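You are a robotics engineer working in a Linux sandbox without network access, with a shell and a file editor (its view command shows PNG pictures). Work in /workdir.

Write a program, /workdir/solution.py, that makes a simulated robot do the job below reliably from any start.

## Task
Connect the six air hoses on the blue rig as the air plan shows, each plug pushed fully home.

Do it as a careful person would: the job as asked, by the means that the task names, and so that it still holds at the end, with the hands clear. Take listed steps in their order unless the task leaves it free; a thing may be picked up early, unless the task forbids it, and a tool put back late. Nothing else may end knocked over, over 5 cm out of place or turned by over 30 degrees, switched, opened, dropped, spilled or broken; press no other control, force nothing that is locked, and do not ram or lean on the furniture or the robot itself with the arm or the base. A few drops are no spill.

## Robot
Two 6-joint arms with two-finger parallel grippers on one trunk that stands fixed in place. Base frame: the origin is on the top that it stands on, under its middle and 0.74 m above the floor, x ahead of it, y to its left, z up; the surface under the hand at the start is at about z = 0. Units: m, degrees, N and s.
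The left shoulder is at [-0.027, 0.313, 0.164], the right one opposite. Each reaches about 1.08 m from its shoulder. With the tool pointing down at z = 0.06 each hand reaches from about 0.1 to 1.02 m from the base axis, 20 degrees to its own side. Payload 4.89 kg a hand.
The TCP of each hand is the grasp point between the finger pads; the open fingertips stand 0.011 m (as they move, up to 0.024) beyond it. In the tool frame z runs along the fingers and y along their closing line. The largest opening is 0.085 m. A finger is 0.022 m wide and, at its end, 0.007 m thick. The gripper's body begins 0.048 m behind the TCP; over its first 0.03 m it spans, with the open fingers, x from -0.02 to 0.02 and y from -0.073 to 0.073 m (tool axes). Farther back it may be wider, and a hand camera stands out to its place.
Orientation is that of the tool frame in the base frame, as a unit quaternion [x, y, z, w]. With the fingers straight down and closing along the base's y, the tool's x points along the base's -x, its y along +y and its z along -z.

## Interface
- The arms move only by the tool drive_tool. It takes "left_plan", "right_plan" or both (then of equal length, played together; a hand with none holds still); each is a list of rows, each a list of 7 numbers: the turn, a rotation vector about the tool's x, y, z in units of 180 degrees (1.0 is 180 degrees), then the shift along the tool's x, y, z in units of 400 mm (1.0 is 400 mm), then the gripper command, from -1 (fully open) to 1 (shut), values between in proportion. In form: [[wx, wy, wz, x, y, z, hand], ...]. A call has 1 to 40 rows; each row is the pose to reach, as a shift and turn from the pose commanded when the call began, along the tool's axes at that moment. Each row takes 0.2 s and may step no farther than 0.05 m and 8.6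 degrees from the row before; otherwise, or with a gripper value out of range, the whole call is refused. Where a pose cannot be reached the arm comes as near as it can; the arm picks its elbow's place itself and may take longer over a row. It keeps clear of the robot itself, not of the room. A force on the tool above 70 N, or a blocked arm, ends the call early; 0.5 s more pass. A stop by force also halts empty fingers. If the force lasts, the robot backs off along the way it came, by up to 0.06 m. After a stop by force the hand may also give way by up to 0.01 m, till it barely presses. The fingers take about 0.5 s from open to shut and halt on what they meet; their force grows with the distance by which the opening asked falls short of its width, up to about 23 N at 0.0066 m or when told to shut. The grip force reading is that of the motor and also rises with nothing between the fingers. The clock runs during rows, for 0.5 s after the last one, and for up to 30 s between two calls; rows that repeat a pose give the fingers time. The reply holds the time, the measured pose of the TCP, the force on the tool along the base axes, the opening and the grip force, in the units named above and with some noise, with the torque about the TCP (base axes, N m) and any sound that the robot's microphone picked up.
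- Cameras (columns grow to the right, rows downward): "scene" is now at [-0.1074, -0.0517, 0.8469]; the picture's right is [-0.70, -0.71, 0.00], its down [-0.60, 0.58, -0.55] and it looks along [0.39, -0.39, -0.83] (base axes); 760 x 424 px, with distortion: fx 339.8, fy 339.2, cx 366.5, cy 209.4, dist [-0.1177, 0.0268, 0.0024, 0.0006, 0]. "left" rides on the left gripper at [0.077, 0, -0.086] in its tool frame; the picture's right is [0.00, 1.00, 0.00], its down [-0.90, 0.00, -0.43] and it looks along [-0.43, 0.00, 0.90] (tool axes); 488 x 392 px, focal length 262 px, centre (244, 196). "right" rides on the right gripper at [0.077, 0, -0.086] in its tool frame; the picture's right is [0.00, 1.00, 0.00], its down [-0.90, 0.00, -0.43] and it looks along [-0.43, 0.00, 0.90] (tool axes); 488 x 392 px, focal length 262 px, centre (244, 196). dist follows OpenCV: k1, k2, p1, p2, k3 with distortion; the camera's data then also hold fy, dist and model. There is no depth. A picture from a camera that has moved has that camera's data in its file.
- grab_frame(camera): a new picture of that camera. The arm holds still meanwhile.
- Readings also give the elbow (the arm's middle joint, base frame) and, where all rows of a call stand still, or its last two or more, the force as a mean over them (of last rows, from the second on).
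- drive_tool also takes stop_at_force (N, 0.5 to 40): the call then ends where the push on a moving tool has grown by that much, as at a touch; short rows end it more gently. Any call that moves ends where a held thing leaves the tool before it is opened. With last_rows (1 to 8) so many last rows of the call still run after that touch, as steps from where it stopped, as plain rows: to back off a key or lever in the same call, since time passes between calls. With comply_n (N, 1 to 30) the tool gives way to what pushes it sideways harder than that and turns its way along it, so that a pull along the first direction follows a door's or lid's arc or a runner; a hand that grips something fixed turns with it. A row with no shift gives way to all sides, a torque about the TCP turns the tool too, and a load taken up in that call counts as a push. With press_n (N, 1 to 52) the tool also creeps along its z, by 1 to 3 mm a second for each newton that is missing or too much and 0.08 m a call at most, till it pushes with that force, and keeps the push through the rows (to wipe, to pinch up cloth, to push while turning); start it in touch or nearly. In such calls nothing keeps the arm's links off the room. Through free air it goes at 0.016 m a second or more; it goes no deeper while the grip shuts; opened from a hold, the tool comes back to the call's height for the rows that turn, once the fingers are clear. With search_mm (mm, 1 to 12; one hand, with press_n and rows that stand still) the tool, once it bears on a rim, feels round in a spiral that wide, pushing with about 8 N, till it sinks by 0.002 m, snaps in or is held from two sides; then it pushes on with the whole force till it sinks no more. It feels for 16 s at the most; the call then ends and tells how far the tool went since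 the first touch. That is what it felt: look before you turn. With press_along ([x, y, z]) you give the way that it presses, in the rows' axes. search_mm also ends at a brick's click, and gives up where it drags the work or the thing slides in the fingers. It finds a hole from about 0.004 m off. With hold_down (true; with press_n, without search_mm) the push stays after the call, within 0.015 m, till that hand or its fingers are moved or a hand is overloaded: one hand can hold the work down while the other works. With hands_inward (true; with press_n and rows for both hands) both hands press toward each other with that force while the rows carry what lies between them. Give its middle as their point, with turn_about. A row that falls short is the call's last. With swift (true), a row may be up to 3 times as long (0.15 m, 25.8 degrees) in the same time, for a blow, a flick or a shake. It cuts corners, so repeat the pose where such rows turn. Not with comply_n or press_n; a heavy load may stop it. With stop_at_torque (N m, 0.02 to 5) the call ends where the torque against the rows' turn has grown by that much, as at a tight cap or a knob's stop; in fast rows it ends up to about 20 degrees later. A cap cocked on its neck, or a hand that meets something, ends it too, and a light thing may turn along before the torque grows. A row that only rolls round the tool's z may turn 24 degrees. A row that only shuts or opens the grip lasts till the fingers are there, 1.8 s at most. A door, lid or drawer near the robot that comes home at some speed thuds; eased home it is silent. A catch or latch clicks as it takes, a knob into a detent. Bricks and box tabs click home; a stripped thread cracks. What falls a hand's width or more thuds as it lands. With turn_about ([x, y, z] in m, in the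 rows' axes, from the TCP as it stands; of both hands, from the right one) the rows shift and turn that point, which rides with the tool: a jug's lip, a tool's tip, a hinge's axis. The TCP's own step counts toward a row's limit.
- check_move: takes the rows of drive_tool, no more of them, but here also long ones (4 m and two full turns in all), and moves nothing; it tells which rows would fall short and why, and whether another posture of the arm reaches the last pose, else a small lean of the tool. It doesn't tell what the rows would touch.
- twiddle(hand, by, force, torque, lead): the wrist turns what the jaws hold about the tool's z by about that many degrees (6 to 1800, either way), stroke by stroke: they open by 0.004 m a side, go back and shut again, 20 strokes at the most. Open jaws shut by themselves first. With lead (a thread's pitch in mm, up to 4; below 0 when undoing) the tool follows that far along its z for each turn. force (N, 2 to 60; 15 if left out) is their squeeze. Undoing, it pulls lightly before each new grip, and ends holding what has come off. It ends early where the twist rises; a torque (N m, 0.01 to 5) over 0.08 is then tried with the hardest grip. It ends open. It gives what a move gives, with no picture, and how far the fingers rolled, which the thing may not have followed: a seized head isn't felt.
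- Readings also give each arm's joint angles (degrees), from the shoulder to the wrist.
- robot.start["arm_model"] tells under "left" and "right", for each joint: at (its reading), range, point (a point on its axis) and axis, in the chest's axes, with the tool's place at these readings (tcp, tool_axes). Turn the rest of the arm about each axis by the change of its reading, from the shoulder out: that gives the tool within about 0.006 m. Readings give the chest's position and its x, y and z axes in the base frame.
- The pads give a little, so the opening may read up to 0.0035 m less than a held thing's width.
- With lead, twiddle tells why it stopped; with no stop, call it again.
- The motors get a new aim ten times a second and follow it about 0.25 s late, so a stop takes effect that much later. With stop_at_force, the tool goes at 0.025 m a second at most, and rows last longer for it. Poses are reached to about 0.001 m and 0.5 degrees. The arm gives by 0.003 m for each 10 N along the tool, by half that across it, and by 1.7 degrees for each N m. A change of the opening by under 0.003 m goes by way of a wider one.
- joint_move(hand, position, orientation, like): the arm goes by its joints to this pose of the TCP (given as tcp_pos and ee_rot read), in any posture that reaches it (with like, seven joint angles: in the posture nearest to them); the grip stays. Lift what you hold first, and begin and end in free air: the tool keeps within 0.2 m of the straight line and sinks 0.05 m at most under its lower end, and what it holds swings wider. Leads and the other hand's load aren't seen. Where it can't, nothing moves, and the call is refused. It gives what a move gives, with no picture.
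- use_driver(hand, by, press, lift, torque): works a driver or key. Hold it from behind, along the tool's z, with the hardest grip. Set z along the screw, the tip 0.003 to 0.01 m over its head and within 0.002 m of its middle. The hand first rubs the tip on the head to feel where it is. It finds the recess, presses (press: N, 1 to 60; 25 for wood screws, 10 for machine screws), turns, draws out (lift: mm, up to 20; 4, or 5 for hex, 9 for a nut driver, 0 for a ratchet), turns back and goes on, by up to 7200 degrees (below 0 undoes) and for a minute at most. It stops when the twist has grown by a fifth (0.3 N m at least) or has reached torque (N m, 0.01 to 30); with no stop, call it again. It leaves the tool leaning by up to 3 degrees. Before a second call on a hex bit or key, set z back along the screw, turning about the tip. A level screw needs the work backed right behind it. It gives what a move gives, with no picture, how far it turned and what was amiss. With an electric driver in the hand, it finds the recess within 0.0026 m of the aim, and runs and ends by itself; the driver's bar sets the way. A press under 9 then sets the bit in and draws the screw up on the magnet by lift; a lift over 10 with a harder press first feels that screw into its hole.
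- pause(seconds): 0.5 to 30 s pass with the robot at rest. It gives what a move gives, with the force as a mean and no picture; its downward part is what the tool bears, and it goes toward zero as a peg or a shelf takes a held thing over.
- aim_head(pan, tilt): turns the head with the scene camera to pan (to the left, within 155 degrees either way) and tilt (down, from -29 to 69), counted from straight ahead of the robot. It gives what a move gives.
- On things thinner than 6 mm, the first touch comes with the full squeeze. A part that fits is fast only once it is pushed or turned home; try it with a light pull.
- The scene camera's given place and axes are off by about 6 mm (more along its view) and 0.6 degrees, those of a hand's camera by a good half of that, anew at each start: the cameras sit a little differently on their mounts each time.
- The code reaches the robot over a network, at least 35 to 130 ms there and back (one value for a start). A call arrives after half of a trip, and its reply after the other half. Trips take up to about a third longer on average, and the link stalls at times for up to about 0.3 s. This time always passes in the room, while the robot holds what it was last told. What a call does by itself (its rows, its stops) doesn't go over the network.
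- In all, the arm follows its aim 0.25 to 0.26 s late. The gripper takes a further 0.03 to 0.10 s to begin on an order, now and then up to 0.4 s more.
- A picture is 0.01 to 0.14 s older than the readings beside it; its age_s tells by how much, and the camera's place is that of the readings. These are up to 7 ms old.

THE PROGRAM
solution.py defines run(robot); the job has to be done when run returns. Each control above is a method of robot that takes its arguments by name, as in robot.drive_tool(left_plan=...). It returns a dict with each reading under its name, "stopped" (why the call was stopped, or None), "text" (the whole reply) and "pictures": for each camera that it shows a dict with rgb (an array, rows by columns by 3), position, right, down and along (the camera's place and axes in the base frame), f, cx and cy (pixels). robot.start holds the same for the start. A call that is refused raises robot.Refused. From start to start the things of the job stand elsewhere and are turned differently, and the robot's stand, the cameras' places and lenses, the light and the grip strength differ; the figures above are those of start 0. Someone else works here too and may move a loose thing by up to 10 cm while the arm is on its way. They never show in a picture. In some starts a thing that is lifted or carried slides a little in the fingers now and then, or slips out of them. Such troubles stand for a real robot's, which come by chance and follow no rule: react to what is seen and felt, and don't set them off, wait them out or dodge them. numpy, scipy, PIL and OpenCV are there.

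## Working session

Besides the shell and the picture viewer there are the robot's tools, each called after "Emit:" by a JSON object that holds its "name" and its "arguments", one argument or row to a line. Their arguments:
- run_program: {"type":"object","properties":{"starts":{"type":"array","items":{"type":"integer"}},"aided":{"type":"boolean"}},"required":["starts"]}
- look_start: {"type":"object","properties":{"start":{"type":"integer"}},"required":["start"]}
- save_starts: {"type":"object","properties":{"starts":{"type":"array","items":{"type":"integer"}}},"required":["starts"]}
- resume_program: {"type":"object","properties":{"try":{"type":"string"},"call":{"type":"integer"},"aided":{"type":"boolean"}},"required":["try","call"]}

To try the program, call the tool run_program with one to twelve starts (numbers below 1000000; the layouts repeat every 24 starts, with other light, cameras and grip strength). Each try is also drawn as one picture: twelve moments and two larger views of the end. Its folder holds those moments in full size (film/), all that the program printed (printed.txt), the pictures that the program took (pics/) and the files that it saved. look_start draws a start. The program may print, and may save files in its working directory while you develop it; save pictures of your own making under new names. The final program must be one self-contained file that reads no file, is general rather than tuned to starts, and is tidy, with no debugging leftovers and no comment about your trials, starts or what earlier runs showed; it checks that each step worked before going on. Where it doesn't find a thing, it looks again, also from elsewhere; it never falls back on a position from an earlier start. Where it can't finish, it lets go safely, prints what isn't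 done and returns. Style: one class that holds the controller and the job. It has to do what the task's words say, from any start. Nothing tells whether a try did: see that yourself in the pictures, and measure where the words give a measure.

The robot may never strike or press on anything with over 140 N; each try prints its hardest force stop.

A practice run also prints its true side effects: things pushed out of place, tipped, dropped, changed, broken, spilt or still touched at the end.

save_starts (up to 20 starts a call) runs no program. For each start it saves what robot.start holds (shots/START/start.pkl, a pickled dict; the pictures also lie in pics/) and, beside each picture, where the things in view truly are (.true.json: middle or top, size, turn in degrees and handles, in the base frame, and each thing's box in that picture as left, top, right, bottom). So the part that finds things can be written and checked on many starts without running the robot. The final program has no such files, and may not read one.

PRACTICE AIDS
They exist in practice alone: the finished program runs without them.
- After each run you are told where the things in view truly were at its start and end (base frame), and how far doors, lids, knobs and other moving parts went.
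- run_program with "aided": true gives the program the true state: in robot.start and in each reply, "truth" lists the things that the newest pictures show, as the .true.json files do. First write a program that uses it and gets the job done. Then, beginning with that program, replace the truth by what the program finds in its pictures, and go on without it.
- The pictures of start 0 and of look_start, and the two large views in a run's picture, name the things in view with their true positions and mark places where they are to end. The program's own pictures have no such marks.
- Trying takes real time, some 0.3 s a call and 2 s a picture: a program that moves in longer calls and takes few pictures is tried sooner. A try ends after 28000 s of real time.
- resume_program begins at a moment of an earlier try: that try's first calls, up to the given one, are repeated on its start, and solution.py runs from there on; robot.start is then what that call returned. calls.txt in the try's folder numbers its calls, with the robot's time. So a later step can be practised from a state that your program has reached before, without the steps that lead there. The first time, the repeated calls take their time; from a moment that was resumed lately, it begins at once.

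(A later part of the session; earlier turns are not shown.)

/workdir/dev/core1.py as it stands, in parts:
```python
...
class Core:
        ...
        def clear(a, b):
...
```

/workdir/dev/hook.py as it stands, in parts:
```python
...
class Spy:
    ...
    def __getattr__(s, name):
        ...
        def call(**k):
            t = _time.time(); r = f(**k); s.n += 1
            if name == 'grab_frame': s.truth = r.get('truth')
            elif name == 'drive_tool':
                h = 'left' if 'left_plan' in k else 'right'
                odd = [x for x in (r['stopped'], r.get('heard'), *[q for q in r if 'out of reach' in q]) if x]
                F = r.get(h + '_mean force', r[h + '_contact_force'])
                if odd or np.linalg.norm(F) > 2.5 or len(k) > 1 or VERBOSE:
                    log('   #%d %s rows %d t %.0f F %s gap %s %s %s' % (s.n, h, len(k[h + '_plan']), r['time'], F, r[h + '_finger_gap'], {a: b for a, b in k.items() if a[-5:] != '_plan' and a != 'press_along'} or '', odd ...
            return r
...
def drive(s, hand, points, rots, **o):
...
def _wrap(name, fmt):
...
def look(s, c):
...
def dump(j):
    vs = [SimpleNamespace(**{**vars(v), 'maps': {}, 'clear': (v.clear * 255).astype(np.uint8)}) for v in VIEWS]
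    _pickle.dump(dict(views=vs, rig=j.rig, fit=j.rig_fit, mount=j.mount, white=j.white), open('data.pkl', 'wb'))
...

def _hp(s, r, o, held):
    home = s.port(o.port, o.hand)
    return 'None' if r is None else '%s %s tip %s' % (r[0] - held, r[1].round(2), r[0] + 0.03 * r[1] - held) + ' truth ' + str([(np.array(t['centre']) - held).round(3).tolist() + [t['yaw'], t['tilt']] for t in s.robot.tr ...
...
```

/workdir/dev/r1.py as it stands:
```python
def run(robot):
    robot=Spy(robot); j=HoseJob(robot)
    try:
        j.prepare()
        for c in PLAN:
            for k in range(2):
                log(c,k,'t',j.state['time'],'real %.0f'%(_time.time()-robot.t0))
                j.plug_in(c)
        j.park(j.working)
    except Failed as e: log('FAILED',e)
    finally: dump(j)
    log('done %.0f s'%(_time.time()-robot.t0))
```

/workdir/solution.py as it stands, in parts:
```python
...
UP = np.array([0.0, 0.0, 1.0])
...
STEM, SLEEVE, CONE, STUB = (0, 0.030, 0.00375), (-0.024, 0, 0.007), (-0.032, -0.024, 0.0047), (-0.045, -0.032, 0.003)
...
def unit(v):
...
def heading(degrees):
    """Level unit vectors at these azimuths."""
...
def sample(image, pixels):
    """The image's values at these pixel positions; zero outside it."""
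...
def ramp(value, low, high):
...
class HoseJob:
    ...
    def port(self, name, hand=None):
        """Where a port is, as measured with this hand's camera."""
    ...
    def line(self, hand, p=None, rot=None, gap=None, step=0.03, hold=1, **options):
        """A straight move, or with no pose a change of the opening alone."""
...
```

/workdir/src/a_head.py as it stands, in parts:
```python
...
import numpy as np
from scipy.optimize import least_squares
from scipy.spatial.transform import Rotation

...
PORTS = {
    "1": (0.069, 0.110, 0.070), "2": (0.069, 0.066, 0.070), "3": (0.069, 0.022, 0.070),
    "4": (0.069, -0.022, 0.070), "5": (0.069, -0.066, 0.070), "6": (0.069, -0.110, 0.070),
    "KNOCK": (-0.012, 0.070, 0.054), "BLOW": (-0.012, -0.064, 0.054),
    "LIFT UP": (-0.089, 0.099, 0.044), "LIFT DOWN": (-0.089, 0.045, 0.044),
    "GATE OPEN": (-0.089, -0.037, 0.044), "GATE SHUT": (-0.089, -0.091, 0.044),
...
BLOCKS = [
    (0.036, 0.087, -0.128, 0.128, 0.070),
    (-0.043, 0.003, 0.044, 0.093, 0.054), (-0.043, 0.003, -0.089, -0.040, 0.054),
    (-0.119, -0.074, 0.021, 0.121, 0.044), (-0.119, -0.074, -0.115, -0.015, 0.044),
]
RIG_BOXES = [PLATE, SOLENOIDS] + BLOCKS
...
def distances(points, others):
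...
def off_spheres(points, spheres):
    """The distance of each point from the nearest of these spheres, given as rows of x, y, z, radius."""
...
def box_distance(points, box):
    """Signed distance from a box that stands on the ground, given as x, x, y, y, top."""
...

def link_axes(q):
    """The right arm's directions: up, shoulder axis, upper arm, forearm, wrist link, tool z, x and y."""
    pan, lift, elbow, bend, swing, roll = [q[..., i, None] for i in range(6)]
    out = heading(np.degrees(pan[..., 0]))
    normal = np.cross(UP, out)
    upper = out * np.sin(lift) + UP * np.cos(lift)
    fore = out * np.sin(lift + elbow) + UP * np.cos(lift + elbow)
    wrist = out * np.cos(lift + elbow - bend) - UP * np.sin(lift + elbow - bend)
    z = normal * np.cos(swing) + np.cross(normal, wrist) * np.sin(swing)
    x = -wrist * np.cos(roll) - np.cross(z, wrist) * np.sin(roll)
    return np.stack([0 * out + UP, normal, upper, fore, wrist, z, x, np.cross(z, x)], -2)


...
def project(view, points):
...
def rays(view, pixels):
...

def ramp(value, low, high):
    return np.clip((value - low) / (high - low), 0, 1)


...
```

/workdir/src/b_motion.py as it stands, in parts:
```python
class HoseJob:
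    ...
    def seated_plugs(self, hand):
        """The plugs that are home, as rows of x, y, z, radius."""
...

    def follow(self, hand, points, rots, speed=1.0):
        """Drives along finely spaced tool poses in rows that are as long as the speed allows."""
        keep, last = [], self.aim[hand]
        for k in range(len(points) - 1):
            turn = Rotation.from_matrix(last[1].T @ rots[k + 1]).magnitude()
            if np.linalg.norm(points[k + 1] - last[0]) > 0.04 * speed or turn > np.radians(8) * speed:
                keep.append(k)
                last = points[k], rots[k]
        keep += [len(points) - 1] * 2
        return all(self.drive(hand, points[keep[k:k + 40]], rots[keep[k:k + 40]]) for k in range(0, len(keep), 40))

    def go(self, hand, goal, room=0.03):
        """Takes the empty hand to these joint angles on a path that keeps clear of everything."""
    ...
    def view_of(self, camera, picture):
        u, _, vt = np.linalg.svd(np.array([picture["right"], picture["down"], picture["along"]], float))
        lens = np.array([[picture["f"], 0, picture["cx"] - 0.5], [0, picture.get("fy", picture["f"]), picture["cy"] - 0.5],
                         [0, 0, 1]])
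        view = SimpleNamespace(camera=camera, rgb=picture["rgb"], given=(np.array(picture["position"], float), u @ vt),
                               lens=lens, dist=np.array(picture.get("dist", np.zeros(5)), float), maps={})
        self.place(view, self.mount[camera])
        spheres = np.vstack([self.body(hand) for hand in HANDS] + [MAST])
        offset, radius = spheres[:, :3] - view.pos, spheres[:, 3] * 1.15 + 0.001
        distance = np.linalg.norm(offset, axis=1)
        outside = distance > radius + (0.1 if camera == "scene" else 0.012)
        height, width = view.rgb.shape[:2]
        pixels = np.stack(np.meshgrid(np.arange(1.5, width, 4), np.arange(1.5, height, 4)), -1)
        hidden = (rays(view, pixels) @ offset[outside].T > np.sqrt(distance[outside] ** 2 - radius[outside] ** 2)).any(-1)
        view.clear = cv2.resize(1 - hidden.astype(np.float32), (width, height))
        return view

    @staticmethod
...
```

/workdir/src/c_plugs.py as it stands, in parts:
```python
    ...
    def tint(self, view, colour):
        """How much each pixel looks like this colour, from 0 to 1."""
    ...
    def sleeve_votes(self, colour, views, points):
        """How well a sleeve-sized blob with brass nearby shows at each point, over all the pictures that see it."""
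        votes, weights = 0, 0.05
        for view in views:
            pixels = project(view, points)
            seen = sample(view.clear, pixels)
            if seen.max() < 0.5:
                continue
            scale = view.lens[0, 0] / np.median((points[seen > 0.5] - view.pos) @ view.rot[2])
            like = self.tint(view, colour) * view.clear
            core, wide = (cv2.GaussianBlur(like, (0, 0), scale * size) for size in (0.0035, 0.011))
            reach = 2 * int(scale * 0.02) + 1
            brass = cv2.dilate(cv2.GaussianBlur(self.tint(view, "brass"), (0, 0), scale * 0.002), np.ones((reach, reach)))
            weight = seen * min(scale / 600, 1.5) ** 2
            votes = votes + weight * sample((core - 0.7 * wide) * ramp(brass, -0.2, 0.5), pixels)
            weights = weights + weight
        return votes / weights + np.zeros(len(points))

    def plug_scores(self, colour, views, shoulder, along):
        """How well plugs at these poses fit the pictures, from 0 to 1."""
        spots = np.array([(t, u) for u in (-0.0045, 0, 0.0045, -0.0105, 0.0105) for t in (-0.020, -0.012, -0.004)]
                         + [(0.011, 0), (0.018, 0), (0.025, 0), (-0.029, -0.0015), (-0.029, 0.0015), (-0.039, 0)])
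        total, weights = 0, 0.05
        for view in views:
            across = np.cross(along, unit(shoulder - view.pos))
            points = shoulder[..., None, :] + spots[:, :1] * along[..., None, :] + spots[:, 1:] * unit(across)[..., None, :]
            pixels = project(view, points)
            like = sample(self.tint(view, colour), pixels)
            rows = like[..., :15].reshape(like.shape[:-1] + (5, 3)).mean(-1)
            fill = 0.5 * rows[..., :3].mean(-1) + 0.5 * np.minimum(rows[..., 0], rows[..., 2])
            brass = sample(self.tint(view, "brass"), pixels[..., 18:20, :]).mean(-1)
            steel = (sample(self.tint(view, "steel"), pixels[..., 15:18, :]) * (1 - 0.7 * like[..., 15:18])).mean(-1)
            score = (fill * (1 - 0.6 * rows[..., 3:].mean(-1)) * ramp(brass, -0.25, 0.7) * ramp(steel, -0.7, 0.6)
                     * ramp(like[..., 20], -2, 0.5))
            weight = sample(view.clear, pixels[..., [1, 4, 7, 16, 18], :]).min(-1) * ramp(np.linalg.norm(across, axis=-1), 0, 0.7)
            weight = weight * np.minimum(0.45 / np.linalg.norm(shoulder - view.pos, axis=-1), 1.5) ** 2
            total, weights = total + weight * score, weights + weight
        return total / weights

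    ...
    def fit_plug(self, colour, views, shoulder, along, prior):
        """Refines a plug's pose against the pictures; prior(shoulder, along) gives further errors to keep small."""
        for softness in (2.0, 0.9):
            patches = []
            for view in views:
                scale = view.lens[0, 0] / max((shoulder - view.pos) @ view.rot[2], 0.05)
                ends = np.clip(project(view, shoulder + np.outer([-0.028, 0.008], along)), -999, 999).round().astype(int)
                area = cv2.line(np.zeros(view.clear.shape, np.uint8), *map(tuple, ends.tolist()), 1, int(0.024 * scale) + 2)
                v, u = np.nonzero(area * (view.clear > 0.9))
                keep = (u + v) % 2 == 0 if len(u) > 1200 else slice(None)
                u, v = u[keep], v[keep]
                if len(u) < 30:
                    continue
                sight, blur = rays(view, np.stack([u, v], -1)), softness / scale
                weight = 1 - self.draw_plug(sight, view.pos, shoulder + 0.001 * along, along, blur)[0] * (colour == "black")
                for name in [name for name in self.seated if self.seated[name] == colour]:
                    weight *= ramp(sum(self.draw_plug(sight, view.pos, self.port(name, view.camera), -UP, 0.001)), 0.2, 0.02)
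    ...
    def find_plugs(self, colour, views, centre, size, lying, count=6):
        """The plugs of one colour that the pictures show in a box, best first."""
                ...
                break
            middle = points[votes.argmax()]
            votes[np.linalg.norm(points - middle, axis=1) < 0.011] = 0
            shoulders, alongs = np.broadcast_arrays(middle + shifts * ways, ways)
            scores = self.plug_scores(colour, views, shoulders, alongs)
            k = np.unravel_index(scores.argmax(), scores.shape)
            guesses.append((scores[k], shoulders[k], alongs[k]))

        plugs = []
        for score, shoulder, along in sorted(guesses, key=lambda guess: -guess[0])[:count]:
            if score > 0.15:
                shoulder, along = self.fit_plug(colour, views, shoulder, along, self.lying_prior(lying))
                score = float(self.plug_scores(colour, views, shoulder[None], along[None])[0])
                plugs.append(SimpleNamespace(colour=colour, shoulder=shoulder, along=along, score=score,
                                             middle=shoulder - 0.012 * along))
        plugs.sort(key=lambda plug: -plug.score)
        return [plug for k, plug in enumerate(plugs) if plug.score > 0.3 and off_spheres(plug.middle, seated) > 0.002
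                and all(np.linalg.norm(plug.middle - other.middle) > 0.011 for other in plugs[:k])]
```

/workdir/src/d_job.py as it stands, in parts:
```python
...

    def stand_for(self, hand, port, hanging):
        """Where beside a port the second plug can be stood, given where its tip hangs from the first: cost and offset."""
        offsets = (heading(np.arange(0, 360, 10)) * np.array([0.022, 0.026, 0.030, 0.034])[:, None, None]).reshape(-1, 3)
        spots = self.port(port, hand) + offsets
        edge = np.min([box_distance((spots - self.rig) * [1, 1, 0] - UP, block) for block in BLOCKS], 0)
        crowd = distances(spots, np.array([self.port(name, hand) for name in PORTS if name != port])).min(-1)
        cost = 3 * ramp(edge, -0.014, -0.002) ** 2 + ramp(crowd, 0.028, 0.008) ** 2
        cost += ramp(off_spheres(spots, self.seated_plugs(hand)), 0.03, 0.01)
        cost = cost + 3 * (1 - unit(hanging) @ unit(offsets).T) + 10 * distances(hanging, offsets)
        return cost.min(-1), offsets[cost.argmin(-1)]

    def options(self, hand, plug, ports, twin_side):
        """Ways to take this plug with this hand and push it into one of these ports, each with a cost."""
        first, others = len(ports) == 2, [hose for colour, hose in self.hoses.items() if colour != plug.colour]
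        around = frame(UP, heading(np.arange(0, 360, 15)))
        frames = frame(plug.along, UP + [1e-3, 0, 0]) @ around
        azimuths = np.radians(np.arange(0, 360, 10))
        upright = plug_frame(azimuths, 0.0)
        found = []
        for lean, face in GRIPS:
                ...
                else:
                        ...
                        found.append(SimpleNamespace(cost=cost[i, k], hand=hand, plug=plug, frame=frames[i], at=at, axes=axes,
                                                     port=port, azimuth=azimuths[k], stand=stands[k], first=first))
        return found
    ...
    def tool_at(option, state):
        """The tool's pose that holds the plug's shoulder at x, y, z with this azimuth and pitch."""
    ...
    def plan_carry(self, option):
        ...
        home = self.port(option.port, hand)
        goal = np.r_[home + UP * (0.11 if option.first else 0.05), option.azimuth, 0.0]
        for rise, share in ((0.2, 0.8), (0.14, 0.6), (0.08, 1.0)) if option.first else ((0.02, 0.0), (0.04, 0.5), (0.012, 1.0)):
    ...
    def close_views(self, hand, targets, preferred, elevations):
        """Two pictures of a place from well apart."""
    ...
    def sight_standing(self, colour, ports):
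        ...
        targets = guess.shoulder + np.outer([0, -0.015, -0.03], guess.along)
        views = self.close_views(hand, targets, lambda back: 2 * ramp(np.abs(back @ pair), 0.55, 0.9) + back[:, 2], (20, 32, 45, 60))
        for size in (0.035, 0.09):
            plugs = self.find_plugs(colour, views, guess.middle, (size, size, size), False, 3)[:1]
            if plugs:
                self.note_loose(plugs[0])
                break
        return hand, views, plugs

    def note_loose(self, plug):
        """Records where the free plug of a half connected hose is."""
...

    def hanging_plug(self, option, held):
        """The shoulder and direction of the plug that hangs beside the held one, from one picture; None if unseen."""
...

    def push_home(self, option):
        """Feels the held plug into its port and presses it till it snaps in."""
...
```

```bash
cd /workdir; for s in 2 21 6 7; do grep -A30 plan_carry runs/019_start$s/log.txt | grep -v '#.*rows' | cut -c1-260; done; python3 dev/mont.py 4 0.8 $(for s in 2 21 6 7; do ls runs/019_start$s/pics/*.png | tail -5 | head -4; done)
```

```text
  plan_carry #32 r 3 az230 lean48 f+1 c0.05 st130 from185 True (0 s)
  take #37 at [ 0.0189 -0.     -0.0287] gap 0.0138 (0 s)
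  hanging_plug #40 [-0.0202  0.0483 -0.056 ] [ 0.15 -0.28 -0.95] tip [-0.0157  0.0399 -0.0844] truth [[-0.028, 0.033, -0.046, -42.0, 15], [-0.0, 0.001, -0.0, -41.0, 1]] (0 s)
stand [-0.017   0.0294  0.    ]
    landed tcp [-0.014  -0.0255  0.105 ] [[-0.034, 0.025, 0.03, -42.0, 13], [-0.001, -0.011, 0.078, -41.0, 1]] [[[-0.071, 0.063, 0.188], [-0.001, -0.01, 0.107], [-0.001, -0.01, 0.107], [-0.071, 0.063, 0.197]]]
    over tcp [-0.0129 -0.0151  0.0632] [[-0.031, 0.025, 0.031, -42.0, 8], [-0.0, -0.0, 0.036, -41.0, 1]] [[[-0.039, 0.047, 0.188], [-0.0, -0.0, 0.065], [0.004, 0.005, 0.136], [-0.039, 0.047, 0.188]]]
    in tcp [-0.0127 -0.0149  0.0262] [[-0.03, 0.026, 0.031, -41.0, 9], [-0.0, 0.001, 0.001, -40.0, 0]] [[[-0.032, 0.03, 0.059], [0.028, -0.01, 0.161], [0.028, -0.01, 0.161], [-0.027, 0.036, 0.109]]]
    back tcp [-0.0478 -0.0573  0.0764] [[-0.03, 0.026, 0.031, -41.0, 10], [-0.0, 0.001, 0.001, -40.0, 0]] [[[-0.031, 0.031, 0.059], [0.028, -0.01, 0.161], [0.028, -0.01, 0.161], [-0.026, 0.036, 0.109]]]
    later tcp [-0.0478 -0.0573  0.0764] [[-0.03, 0.026, 0.031, -41.0, 10], [-0.0, 0.001, 0.001, -40.0, 0]] [[[-0.031, 0.031, 0.059], [0.028, -0.01, 0.161], [0.028, -0.01, 0.161], [-0.026, 0.036, 0.109]]]
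FAILED end
  plan_carry #30 r 3 az60 lean55 f+1 c0.20 st150 from28 True (0 s)
  take #35 at [ 0.0167  0.     -0.03  ] gap 0.0142 (0 s)
  hanging_plug #38 [-0.0506  0.0103 -0.05  ] [ 0.28 -0.07 -0.96] tip [-0.0422  0.0083 -0.0788] truth [[0.0, 0.001, -0.001, 152.0, 1], [-0.044, 0.016, -0.043, 154.0, 13]] (1 s)
stand [-0.0207  0.0075  0.    ]
    landed tcp [0.0294 0.014  0.1011] [[0.021, -0.0, 0.073, 152.0, 1], [-0.024, 0.016, 0.03, 154.0, 13]] [[[-0.067, 0.033, 0.187], [0.021, -0.001, 0.102], [0.021, -0.001, 0.102], [-0.067, 0.033, 0.187]]]
    over tcp [0.0077 0.0143 0.0641] [[-0.001, -0.0, 0.036, 152.0, 1], [-0.025, 0.014, 0.03, 153.0, 14]] [[[-0.058, 0.017, 0.184], [-0.004, -0.006, 0.122], [-0.001, -0.0, 0.065], [-0.058, 0.017, 0.17]]]
    in tcp [0.009  0.0152 0.0275] [[0.0, -0.0, 0.001, 152.0, 0], [-0.029, 0.015, 0.029, 152.0, 22]] [[[-0.051, 0.015, 0.119], [0.012, -0.018, 0.166], [0.012, -0.017, 0.158], [-0.044, 0.018, 0.077]]]
    back tcp [0.0319 0.0567 0.085 ] [[0.0, -0.0, 0.001, 152.0, 0], [-0.029, 0.015, 0.029, 152.0, 21]] [[[-0.05, 0.014, 0.119], [0.013, -0.018, 0.166], [0.013, -0.017, 0.158], [-0.044, 0.018, 0.077]]]
    later tcp [0.0319 0.0567 0.085 ] [[0.0, -0.0, 0.001, 152.0, 0], [-0.029, 0.015, 0.029, 152.0, 21]] [[[-0.05, 0.014, 0.119], [0.013, -0.018, 0.166], [0.013, -0.017, 0.158], [-0.044, 0.018, 0.077]]]
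FAILED end
  plan_carry #31 r 3 az250 lean20 f-1 c0.55 st150 from144 True (3 s)
  take #37 at [ 0.0212 -0.     -0.0223] gap 0.0138 (0 s)
  hanging_plug #41 None (0 s)
stand [-0.0191  0.011   0.    ]
    landed tcp [-0.0075 -0.0207  0.1324] [[-0.039, 0.023, 0.064, -25.0, 14], [0.0, -0.001, 0.11, -24.0, 1]] [[[-0.086, 0.049, 0.222], [0.0, -0.001, 0.139], [0.0, -0.001, 0.139], [-0.086, 0.049, 0.231]]]
    over tcp [-0.0076 -0.0205  0.0559] [[-0.036, 0.016, 0.031, -20.0, 7], [-0.001, -0.001, 0.033, -20.0, 2]] [[[-0.051, 0.013, 0.189], [0.003, -0.002, 0.141], [0.003, -0.002, 0.127], [-0.046, 0.016, 0.116]]]
    in tcp [-0.0073 -0.0195  0.0224] [[-0.038, 0.015, 0.031, -20.0, 11], [-0.001, 0.0, 0.001, -16.0, 0]] [[[-0.043, 0.012, 0.08], [0.025, -0.011, 0.162], [0.025, -0.011, 0.155], [-0.042, 0.013, 0.059]]]
    back tcp [-0.0308 -0.0856  0.0465] [[-0.038, 0.015, 0.03, -20.0, 11], [-0.001, 0.0, 0.001, -16.0, 1]] [[[-0.043, 0.011, 0.095], [0.025, -0.012, 0.162], [0.025, -0.011, 0.155], [-0.043, 0.012, 0.059]]]
    later tcp [-0.0308 -0.0856  0.0465] [[-0.038, 0.015, 0.03, -20.0, 11], [-0.001, 0.0, 0.001, -16.0, 1]] [[[-0.043, 0.011, 0.095], [0.025, -0.012, 0.162], [0.025, -0.011, 0.155], [-0.043, 0.012, 0.059]]]
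FAILED end
  plan_carry #32 r 3 az230 lean48 f+1 c0.05 st130 from147 True (1 s)
  take #37 at [ 0.0182 -0.     -0.0296] gap 0.0134 (0 s)
  hanging_plug #40 [-0.0021  0.067  -0.079 ] [ 0.01 -0.25 -0.97] tip [-0.0016  0.0595 -0.108 ] truth [[-0.011, 0.053, -0.069, -66.0, 15], [-0.001, 0.0, 0.001, -48.0, 1]] (1 s)
stand [0.    0.022 0.   ]
    landed tcp [-0.011  -0.0513  0.13  ] [[-0.007, 0.026, 0.03, -69.0, 12], [0.001, -0.037, 0.101, -48.0, 1]] [[[0.001, -0.038, 0.13], [0.001, -0.038, 0.13], [0.011, 0.08, 0.202], [0.005, 0.082, 0.187]]]
    over tcp [-0.0121 -0.0145  0.0637] [[-0.006, 0.033, 0.029, -58.0, 19], [0.0, 0.0, 0.035, -48.0, 1]] [[[-0.002, 0.074, 0.175], [0.0, -0.001, 0.064], [0.015, 0.013, 0.131], [0.002, 0.074, 0.19]]]
    in tcp [-0.0119 -0.0137  0.0279] [[-0.008, 0.038, 0.027, -57.0, 31], [0.0, 0.001, 0.001, -48.0, 0]] [[[-0.012, 0.069, 0.099], [0.0, 0.001, 0.03], [0.033, 0.019, 0.159], [0.009, 0.061, 0.168]]]
    back tcp [-0.0463 -0.0561  0.0787] [[-0.009, 0.038, 0.027, -57.0, 31], [0.0, 0.001, 0.001, -48.0, 0]] [[[-0.012, 0.069, 0.099], [0.0, 0.001, 0.03], [0.033, 0.019, 0.159], [0.009, 0.061, 0.168]]]
    later tcp [-0.0463 -0.0561  0.0787] [[-0.009, 0.038, 0.027, -57.0, 31], [0.0, 0.001, 0.001, -48.0, 0]] [[[-0.012, 0.069, 0.099], [0.0, 0.001, 0.03], [0.033, 0.019, 0.159], [0.009, 0.061, 0.168]]]
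FAILED end
```

View /workdir/tmp/m.png

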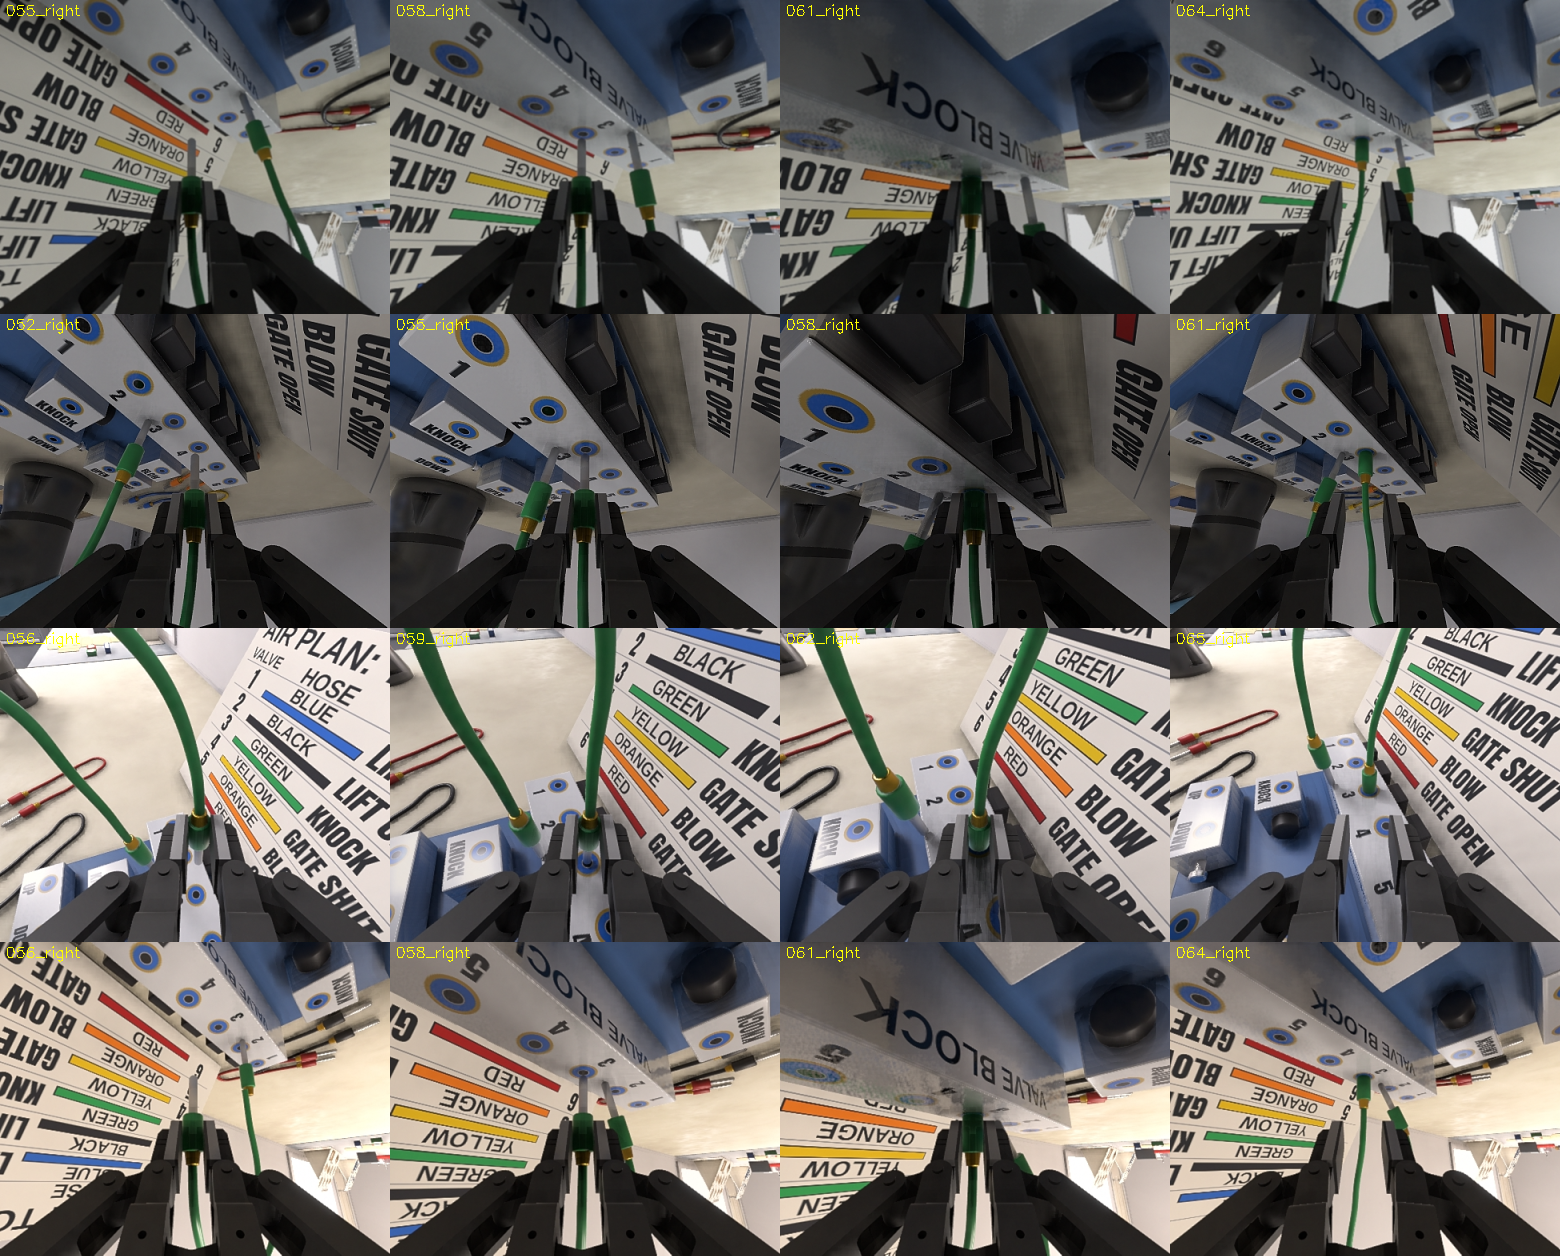

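```bash
cd /workdir; python3 - <<'E'
s=open('src/c_plugs.py').read()
s=s.replace('''            steel = (sample(self.tint(view, "steel"), pixels[..., 15:18, :]) * (1 - 0.7 * like[..., 15:18])).mean(-1)
''','''            clear = sample(view.clear, pixels)
            steel = sample(self.tint(view, "steel"), pixels[..., 15:18, :]) * (1 - 0.7 * like[..., 15:18])
            steel = (0.5 + (steel - 0.5) * clear[..., 15:18]).mean(-1)
''')
s=s.replace("weight = sample(view.clear, pixels[..., [1, 4, 7, 16, 18], :]).min(-1) * ramp(np.linalg.norm(across, axis=-1), 0, 0.7)","weight = clear[..., [0, 1, 18]].min(-1) * ramp(np.linalg.norm(across, axis=-1), 0, 0.7)")
open('src/c_plugs.py','w').write(s)
s=open('src/d_job.py').read()
a=s.index("    def hanging_plug("); b=s.index("    def push_home(")
s=s[:a]+'''    def hanging_tip(self, option, held):
        """Where the tip of the plug that hangs beside the held one is, from the held shoulder."""
        view = self.look(option.hand)
        turn, out, drop, tilt = np.reshape(np.meshgrid(np.r_[-136:-70:6, 76:137:6], np.arange(0.016, 0.075, 0.002),
                                                       np.arange(0.005, 0.085, 0.002), (0.1, 0.25, 0.4)), (4, -1))
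        side = heading(np.degrees(option.azimuth) + turn)
        shoulders, alongs = out[:, None] * side - drop[:, None] * UP, -unit(UP + tilt[:, None] * side)
        oddness = ((np.abs(turn) - 102) / 14) ** 2 + ((drop - 1.1 * out) / 0.012) ** 2 + ((out - 0.042) / 0.025) ** 2
        likely = 25 * self.plug_scores(option.plug.colour, [view], held + shoulders, alongs) - oddness / 2
        weights = np.exp(likely - likely.max() + 3 * np.sign(turn) * option.twin_side * -1)
        weights *= np.sign(turn) == np.sign(turn[weights.argmax()])
        return weights @ (shoulders + STEM[1] * alongs) / weights.sum()

    def stand_second(self, option):
        """Lowers the held plug so that the tip of the hanging one comes to rest on the block beside the port."""
        hand, home, held = option.hand, self.port(option.port, option.hand), option.path[-1, :3]
        tip = self.hanging_tip(option, held)
        option.stand = self.stand_for(hand, option.port, tip[None] * [1, 1, 0])[1][0]
        above = home + option.stand - tip
        for height in (held[2], max(above[2] - 0.012, home[2] + 0.04)):
            self.line(hand, *self.tool_at(option, np.r_[above[:2], height, option.azimuth, 0.0]), step=0.008, hold=2)

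'''+s[b:]
s=s.replace("+ 3 * np.sign(turn) * option.twin_side * -1)","- np.sign(turn) * option.twin_side)")
s=s.replace("stand=stands[k], first=first))","stand=stands[k], first=first,\n                                                     twin_side=twin_side))")
s=s.replace("(0.11 if option.first else 0.05)","(0.12 if option.first else 0.05)")
s=s.replace('''        views = self.close_views(hand, targets, lambda back: 2 * ramp(np.abs(back @ pair), 0.55, 0.9) + back[:, 2], (20, 32, 45, 60))
''','''        views = [self.look(hand)] if hand == self.working else []
        views += self.close_views(hand, targets, lambda back: 2 * ramp(np.abs(back @ pair), 0.55, 0.9) + back[:, 2], (20, 32, 45, 60))
''')
open('src/d_job.py','w').write(s)
s=open('dev/hook.py').read()
a=s.index("def _hp(")
s=s[:a]+'''def true_plugs(s, colour, ref=0):
    return [(np.array(t['centre']) - ref).round(3).tolist() + [t['yaw'], t['tilt']] for t in s.robot.truth or [] if t['name'] == colour + ' hose plug']
_wrap('hanging_tip', lambda s, r, o, held: '%s side %d truth %s' % (r, o.twin_side, true_plugs(s, o.plug.colour, held)))
_wrap('sight_standing', lambda s, r, c, ports: 'truth %s' % true_plugs(s, c))
'''
open('dev/hook.py','w').write(s)
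E
cat src/*.py dev/hook.py dev/r1.py > solution.py
```

```text
(no output)
```

Emit:
{"name": "run_program", "arguments": {
  "starts": [2,21],
  "aided": true
}}

```text
start 2: the program ran to its end; ended at 141 s after 53 calls; force stops 0; side effects: none; picture: runs/020_start2/film.png
truly, at the start (base frame, m): blue air hose middle [0.263, -0.802, 0.004]; blue hose plug middle [0.171, -0.744, 0.007], turned -110.0 degrees; blue hose plug middle [0.155, -0.787, 0.007], turned -110.0 degrees; black air hose middle [0.293, -0.334, 0.009]; black hose plug middle [0.184, -0.338, 0.007], turned -76.0 degrees; black hose plug middle [0.195, -0.382, 0.007], turned -76.0 degrees; green air hose middle [0.364, -0.155, 0.004]; green hose plug middle [0.255, -0.14, 0.007], turned -86.0 degrees; green hose plug middle [0.259, -0.186, 0.007], turned -86.0 degrees; yellow air hose middle [0.325, -0.943, 0.004]; yellow hose plug middle [0.228, -0.893, 0.007], turned -105.0 degrees; yellow hose plug middle [0.216, -0.937, 0.007], turned -105.0 degrees; orange air hose middle [0.433, -0.761, 0.004]; orange hose plug middle [0.334, -0.753, 0.007], turned -84.0 degrees; orange hose plug middle [0.337, -0.796, 0.008], turned -85.0 degrees; red air hose middle [0.412, -0.328, 0.004]
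truly, at the end (base frame, m): blue hose plug middle [0.171, -0.744, 0.007], turned -110.0 degrees; blue hose plug middle [0.155, -0.787, 0.007], turned -110.0 degrees; black air hose middle [0.293, -0.334, 0.009]; black hose plug middle [0.184, -0.338, 0.007], turned -76.0 degrees; black hose plug middle [0.195, -0.382, 0.007], turned -76.0 degrees; green air hose middle [0.392, -0.502, 0.158]; green hose plug middle [0.383, -0.503, 0.039], turned -44.0 degrees; green hose plug middle [0.423, -0.538, 0.071], turned -43.0 degrees; yellow air hose middle [0.325, -0.943, 0.004]; orange air hose middle [0.433, -0.761, 0.004]; orange hose plug middle [0.334, -0.753, 0.007], turned -84.0 degrees; orange hose plug middle [0.337, -0.796, 0.008], turned -85.0 degrees; red air hose middle [0.412, -0.328, 0.004]; red hose plug middle [0.324, -0.262, 0.007], turned -115.0 degrees; red hose plug middle [0.305, -0.304, 0.007], turned -115.0 degrees; air plan middle [0.583, -0.547, 0.133], turned -92.0 degrees

start 21: the program crashed; ended at 152 s after 57 calls; force stops 0; side effects: ar green hose b is still touched; picture: runs/020_start21/film.png
truly, at the start (base frame, m): blue air hose middle [0.235, -0.605, 0.005]; blue hose plug middle [0.128, -0.57, 0.007], turned -82.0 degrees; blue hose plug middle [0.135, -0.616, 0.007], turned -82.0 degrees; black air hose middle [0.444, -0.159, 0.006]; black hose plug middle [0.356, -0.131, 0.007], turned -112.0 degrees; black hose plug middle [0.339, -0.173, 0.007], turned -112.0 degrees; green air hose middle [0.453, 0.127, 0.004]; green hose plug middle [0.354, 0.08, 0.007], turned -53.0 degrees; green hose plug middle [0.382, 0.043, 0.007], turned -53.0 degrees; yellow air hose middle [0.281, -0.67, 0.004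]; yellow hose plug middle [0.173, -0.686, 0.007], turned -69.0 degrees; yellow hose plug middle [0.189, -0.729, 0.007], turned -69.0 degrees; orange air hose middle [0.384, -0.537, 0.004]; orange hose plug middle [0.274, -0.542, 0.007], turned -73.0 degrees; orange hose plug middle [0.287, -0.584, 0.007], turned -75.0 degrees; red air hose middle [0.25, -0.064, 0.004]
truly, at the end (base frame, m): blue air hose middle [0.235, -0.605, 0.005]; blue hose plug middle [0.128, -0.57, 0.007], turned -82.0 degrees; blue hose plug middle [0.135, -0.616, 0.007], turned -82.0 degrees; black air hose middle [0.444, -0.159, 0.006]; black hose plug middle [0.356, -0.131, 0.007], turned -112.0 degrees; black hose plug middle [0.339, -0.173, 0.007], turned -112.0 degrees; green air hose middle [0.401, -0.335, 0.189]; green hose plug middle [0.423, -0.338, 0.071], turned 153.0 degrees; green hose plug middle [0.395, -0.323, 0.099], turned 152.0 degrees; yellow air hose middle [0.281, -0.67, 0.004]; yellow hose plug middle [0.173, -0.686, 0.007], turned -69.0 degrees; yellow hose plug middle [0.189, -0.729, 0.007], turned -69.0 degrees; orange air hose middle [0.384, -0.537, 0.004]; orange hose plug middle [0.274, -0.542, 0.007], turned -73.0 degrees; orange hose plug middle [0.287, -0.584, 0.007], turned -75.0 degrees; red air hose middle [0.25, -0.064, 0.004]
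Traceback (most recent call last):
  File "solution.py", line 1153, in run
    j.plug_in(c)
    ~~~~~~~~~^^^
  File "solution.py", line 1050, in plug_in
    if not self.follow(hand, *self.tool_at(option, option.path), speed=0.6) or not self.holds(hand):
           ~~~~~~~~~~~^^^^^^^^^^^^^^^^^^^^^^^^^^^^^^^^^^^^^^^^^^^^^^^^^^^^^
  File "solution.py", line 393, in follow
    return all(self.drive(hand, points[keep[k:k + 40]], rots[keep[k:k + 40]]) for k in range(0, len(keep), 40))
  File "solution.py", line 393, in <genexpr>
    return all(self.drive(hand, points[keep[k:k + 40]], rots[keep[k:k + 40]]) for k in range(0, len(keep), 40))
               ~~~~~~~~~~^^^^^^^^^^^^^^^^^^^^^^^^^^^^^^^^^^^^^^^^^^^^^^^^^^^^
  File "solution.py", line 1097, in drive
    ok = _drive(s, hand, points, rots, **o)
  File "solution.py", line 375, in drive
    self.state = self.robot.drive_tool(**self.rows(hand, points, rots), **options)
                 ~~~~~~~~~~~~~~~~~~~~~^^^^^^^^^^^^^^^^^^^^^^^^^^^^^^^^^^^^^^^^^^^^
  File "solution.py", line 1084, in call
    t = _time.time(); r = f(**k); s.n += 1
                          ~^^^^^
Refused: row 1 steps farther than a row can; nothing moved
```

```bash
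cd /workdir; for s in 2 21; do cat runs/020_start$s/log.txt | cut -c1-200; done
```

```text
  calibrate #10 left 4 [ 0.3539 -0.5592 -0.0001 -0.0003  0.0002  0.0009] (2 s)
  calibrate #24 right 4 [ 0.3542 -0.5606  0.0005 -0.0002  0.0011 -0.003 ] (2 s)
green 0 t 75.8 real 36
  find_plugs #28 green: [ 0.254  -0.1394  0.0064] [-1.   -0.07  0.  ] 0.86 | [ 0.2574 -0.1854  0.0069] [-1.   -0.08 -0.02] 0.86 (2 s)
  find_plugs #32 green: [ 0.2544 -0.141   0.0073] [-1.   -0.08  0.  ] 0.99 | [ 0.2577 -0.1868  0.0071] [-1.   -0.07 -0.  ] 0.99 (1 s)
  plan_carry #32 r 3 az230 lean48 f+1 c0.05 st130 from187 True (0 s)
   #36 right rows 8 t 96 F [0.12, -0.14, -0.37] gap 0.0263 {'stop_at_force': 8} 
  take #37 at [ 0.0187  0.     -0.0286] gap 0.0139 (0 s)
  hanging_tip #40 [-0.0265  0.0419 -0.0842] side 1 truth [[-0.036, 0.037, -0.046, -41.0, 11], [0.001, -0.0, -0.001, -42.0, 1]] (1 s)
   #44 right rows 1 t 120 F [-0.27, 0.33, 5.98] gap 0.0139 {'press_n': 18, 'search_mm': 6} ['stopped in row 1 (right hand): it sank and bears again, or is held from two sides; the commanded pose is no
  push_home #44 True ['the right tool went since the first touch: [0.0, 0.0008, -0.03]'] (1 s)
green 1 t 122.9 real 70
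  find_plugs #51 green: [ 0.3968 -0.522   0.099 ] [-0.08 -0.56 -0.83] 0.59 (1 s)
  sight_standing #51 truth [[0.377, -0.539, 0.031, -59.0, 44], [0.423, -0.538, 0.071, -43.0, 0]] (3 s)
  plan_carry #51 r KNOCK az250 lean20 f-1 c0.68 from228 True (0 s)
 ! take failed: the green plug is no longer there
FAILED the green plug is no longer there
done 85 s
  calibrate #9 left 4 [ 0.3547 -0.3602 -0.0004 -0.0008 -0.0007  0.0049] (2 s)
  calibrate #22 right 4 [ 0.3538 -0.3598  0.0005 -0.0006  0.0002  0.0016] (2 s)
green 0 t 62.8 real 32
  find_plugs #26 green: [0.3537 0.0793 0.0056] [-0.8  -0.6  -0.02] 0.81 | [0.3818 0.0427 0.0062] [-0.8  -0.61  0.01] 0.75 (1 s)
  find_plugs #30 green: [0.3531 0.0792 0.0076] [-0.79 -0.61  0.01] 0.99 | [0.381  0.0429 0.0075] [-0.8  -0.61 -0.  ] 0.99 (1 s)
  plan_carry #30 r 3 az60 lean55 f+1 c0.20 st150 from31 True (0 s)
   #34 right rows 8 t 84 F [0.17, 0.04, 0.16] gap 0.0259 {'stop_at_force': 8} 
  take #35 at [ 0.0165 -0.     -0.0298] gap 0.0139 (0 s)
  hanging_tip #38 [-0.0406  0.0068 -0.0783] side -1 truth [[-0.001, -0.0, -0.001, 152.0, 1], [-0.043, 0.015, -0.041, 154.0, 13]] (1 s)
   #42 right rows 1 t 114 F [0.9, -0.48, 5.25] gap 0.0139 {'press_n': 18, 'search_mm': 6} ['stopped in row 1 (right hand): it sank and bears again, or is held from two sides; the commanded pose is now
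  push_home #42 True ['the right tool went since the first touch: [0.001, 0.0009, -0.014]'] (1 s)
green 1 t 116.8 real 69
  find_plugs #50 green: [ 0.3943 -0.3225  0.0987] [ 0.34 -0.09 -0.94] 0.99 (1 s)
  sight_standing #50 truth [[0.423, -0.338, 0.071, 153.0, 0], [0.395, -0.323, 0.099, 153.0, 22]] (3 s)
  plan_carry #50 r KNOCK az80 lean48 f+1 c0.02 from75 True (0 s)
   #55 right rows 8 t 150 F [-0.04, 0.15, 0.04] gap 0.0257 {'stop_at_force': 8} 
  take #56 at [ 0.0141  0.     -0.0297] gap 0.0139 (1 s)
```

```bash
cd /workdir; python3 - <<'E'
s=open('src/b_motion.py').read()
a=s.index("    def follow("); b=s.index("    def go(")
s=s[:a]+'''    def follow(self, hand, points, rots, speed=1.0):
        """Drives through tool poses in even rows, as long as the speed allows."""
        points, rots = np.vstack([self.aim[hand][0], points]), Rotation.from_matrix(np.vstack([[self.aim[hand][1]], rots]))
        spans = np.maximum(np.linalg.norm(np.diff(points, axis=0), axis=1) / 0.04, (rots[:-1].inv() * rots[1:]).magnitude() / 0.14)
        marks = np.append(0, np.cumsum(spans / speed + 1e-9))
        at = np.append(np.linspace(0, marks[-1], int(marks[-1]) + 2)[1:], marks[-1])
        points, rots = make_interp_spline(marks, points, 1)(at), Slerp(marks, rots)(at).as_matrix()
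        return all(self.drive(hand, points[k:k + 40], rots[k:k + 40]) for k in range(0, len(at), 40))

'''+s[b:]
s=s.replace('''        hidden = (rays(view, pixels) @ offset[outside].T > np.sqrt(distance[outside] ** 2 - radius[outside] ** 2)).any(-1)
        view.clear = cv2.resize(1 - hidden.astype(np.float32), (width, height))
        return view
''','''        sight = rays(view, pixels)
        hidden = (sight @ offset[outside].T > np.sqrt(distance[outside] ** 2 - radius[outside] ** 2)).any(-1)
        view.clear = cv2.resize(1 - hidden.astype(np.float32), (width, height))
        if self.rig is not None:
            view.range = cv2.resize(box_range(view.pos - self.rig, sight, RIG_BOXES).astype(np.float32), (width, height))
        return view
''')
open('src/b_motion.py','w').write(s)

s=open('src/a_head.py').read()
s=s.replace("from scipy.optimize import least_squares\nfrom scipy.spatial.transform import Rotation","from scipy.interpolate import make_interp_spline\nfrom scipy.optimize import least_squares\nfrom scipy.spatial.transform import Rotation, Slerp")
s=s.replace('''def link_axes(q):''','''def box_range(eye, sight, boxes):
    """How far these lines of sight go before they meet one of the boxes; 2 m at most."""
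    nearest = np.full(sight.shape[:-1], 2.0)
    for x0, x1, y0, y1, top in boxes:
        low, high = [(np.array(corner) - eye) / (sight + 1e-9) for corner in ((x0, y0, -0.01), (x1, y1, top))]
        enter, leave = np.minimum(low, high).max(-1), np.maximum(low, high).min(-1)
        nearest = np.where((0 < enter) & (enter < leave), np.minimum(nearest, enter), nearest)
    return nearest


def link_axes(q):''')
s=s.replace('''def ramp(value''','''def visible(view, points):
    """From 0 to 1, whether a picture shows these points, unhidden by the robot and the rig."""
    pixels = project(view, points)
    behind = np.linalg.norm(points - view.pos, axis=-1) - sample(view.range, pixels)
    return sample(view.clear, pixels) * ramp(behind, 0.015, 0.005)


def ramp(value''')
open('src/a_head.py','w').write(s)

s=open('src/c_plugs.py').read()
s=s.replace("            seen = sample(view.clear, pixels)\n","            seen = visible(view, points)\n")
s=s.replace("            clear = sample(view.clear, pixels)\n","            clear = visible(view, points[..., [0, 1, 18, 15, 16, 17], :])\n")
s=s.replace("clear[..., 15:18]).mean","clear[..., 3:]).mean").replace("clear[..., [0, 1, 18]].min","clear[..., :3].min")
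s=s.replace("v, u = np.nonzero(area * (view.clear > 0.9))","v, u = np.nonzero(area * (view.clear > 0.9) * (view.range > np.linalg.norm(shoulder - view.pos) - 0.03))")
open('src/c_plugs.py','w').write(s)

s=open('src/d_job.py').read()
a=s.index("    def stand_for("); b=s.index("    def options(")
s=s[:a]+'''    def stand_cost(self, hand, port, offsets):
        """How bad it is to stand the tip of a hose's second plug so far from the port of its first."""
        spots = self.port(port, hand) + offsets
        edge = np.min([box_distance((spots - self.rig) * [1, 1, 0] - UP, block) for block in BLOCKS], 0)
        crowd = distances(spots, np.array([self.port(name, hand) for name in PORTS if name != port])).min(-1)
        return (4 * ramp(edge, -0.018, -0.002) ** 2 + ramp(crowd, 0.028, 0.008) ** 2
                + 2 * ramp(np.linalg.norm(offsets, axis=-1), 0.022, 0.012) + ramp(off_spheres(spots, self.seated_plugs(hand)), 0.03, 0.01))

    def stand_for(self, hand, port, hanging):
        """The best place to stand the second plug, given where its tip hangs from the first: cost and offset."""
        offsets = (heading(np.arange(0, 360, 10)) * np.array([0.022, 0.026, 0.030, 0.034])[:, None, None]).reshape(-1, 3)
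        cost = self.stand_cost(hand, port, offsets) + 3 * (1 - unit(hanging) @ unit(offsets).T) + 10 * distances(hanging, offsets)
        return cost.min(-1), offsets[cost.argmin(-1)]

'''+s[b:]
a=s.index("    def hanging_tip("); b=s.index("    def push_home(")
s=s[:a]+'''    def stand_second(self, option):
        """Lowers the held plug so that the tip of the hanging one comes to rest on the block beside the port.

        One picture leaves the hanging plug's distance open; the next shows where it has stopped.
        """
        hand, home, held = option.hand, self.port(option.port, option.hand), option.path[-1, :3]
        turn, out, drop, tilt = np.reshape(np.meshgrid(np.r_[-136:-70:5, 76:137:5], np.arange(0.016, 0.075, 0.002),
                                                       np.arange(0.005, 0.085, 0.002), (0.15, 0.25, 0.4)), (4, -1))
        side = heading(np.degrees(option.azimuth) + turn)
        alongs = -unit(UP + tilt[:, None] * side)
        tips = out[:, None] * side - drop[:, None] * UP + STEM[1] * alongs
        likely = -(((np.abs(turn) - 102) / 14) ** 2 + ((drop - 1.1 * out) / 0.012) ** 2 + ((out - 0.042) / 0.025) ** 2) / 2
        likely -= np.sign(turn) * option.twin_side
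        best = None
        for _ in range(4):
            ground = 0.5 - box_range(held + tips * [1, 1, 0] + (0.5 - held[2]) * UP - self.rig, -UP + 0 * tips, RIG_BOXES)
            places = held + tips + np.maximum(ground - held[2] - tips[:, 2], 0)[:, None] * UP
            likely += 25 * self.plug_scores(option.plug.colour, [self.look(hand)], places - STEM[1] * alongs, alongs)
            keep = np.argsort(-likely)[:4000]
            keep = keep[np.sign(turn[keep]) == np.sign(turn[keep[0]])]
            turn, alongs, tips, likely = turn[keep], alongs[keep], tips[keep], likely[keep] - likely.max()
            tip = np.average(tips, 0, np.exp(likely))
            option.stand = (held + tip - home) * [1, 1, 0]
            if best is not None and self.stand_cost(hand, option.port, option.stand) < best + 0.35:
                return
            stand = self.stand_for(hand, option.port, tip[None] * [1, 1, 0])[1][0]
            best, above = self.stand_cost(hand, option.port, stand), home + stand - tip
            top, low = max(held[2], above[2] + 0.015), max(above[2] - 0.025, home[2] + 0.036)
            for place, hold in (((*held[:2], top), 0), ((*above[:2], top), 3), ((*above[:2], low), 1)):
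                held = np.array(place)
                self.line(hand, *self.tool_at(option, np.r_[held, option.azimuth, 0.0]), step=0.008, hold=hold)

'''+s[b:]
s=s.replace('''        for size in (0.035, 0.09):
            plugs = self.find_plugs(colour, views, guess.middle, (size, size, size), False, 3)[:1]
            if plugs:
                self.note_loose(plugs[0])
                break
        return hand, views, plugs''','''        plugs = []
        for size in (0.035, 0.09):
            if not plugs or plugs[0].score < 0.8:
                plugs = self.find_plugs(colour, views, guess.middle, (size, size, size), False, 3)[:1]
        if plugs:
            self.note_loose(plugs[0])
        return hand, views, plugs''')
open('src/d_job.py','w').write(s)
s=open('dev/hook.py').read()
s=s.replace("_wrap('hanging_tip', lambda s, r, o, held: '%s side %d truth %s' % (r, o.twin_side, true_plugs(s, o.plug.colour, held)))","_wrap('stand_second', lambda s, r, o: '%s side %d truth %s' % (o.stand, o.twin_side, true_plugs(s, o.plug.colour, s.port(o.port, o.hand))))")
s=s.replace("odd = [x for x in (r['stopped'],","odd = [x[:60] for x in (r['stopped'],")
s=s.replace("'maps': {},","'maps': {}, 'range': None,")
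open('dev/hook.py','w').write(s)
E
cat src/*.py dev/hook.py dev/r1.py > solution.py
```

```text
(no output)
```

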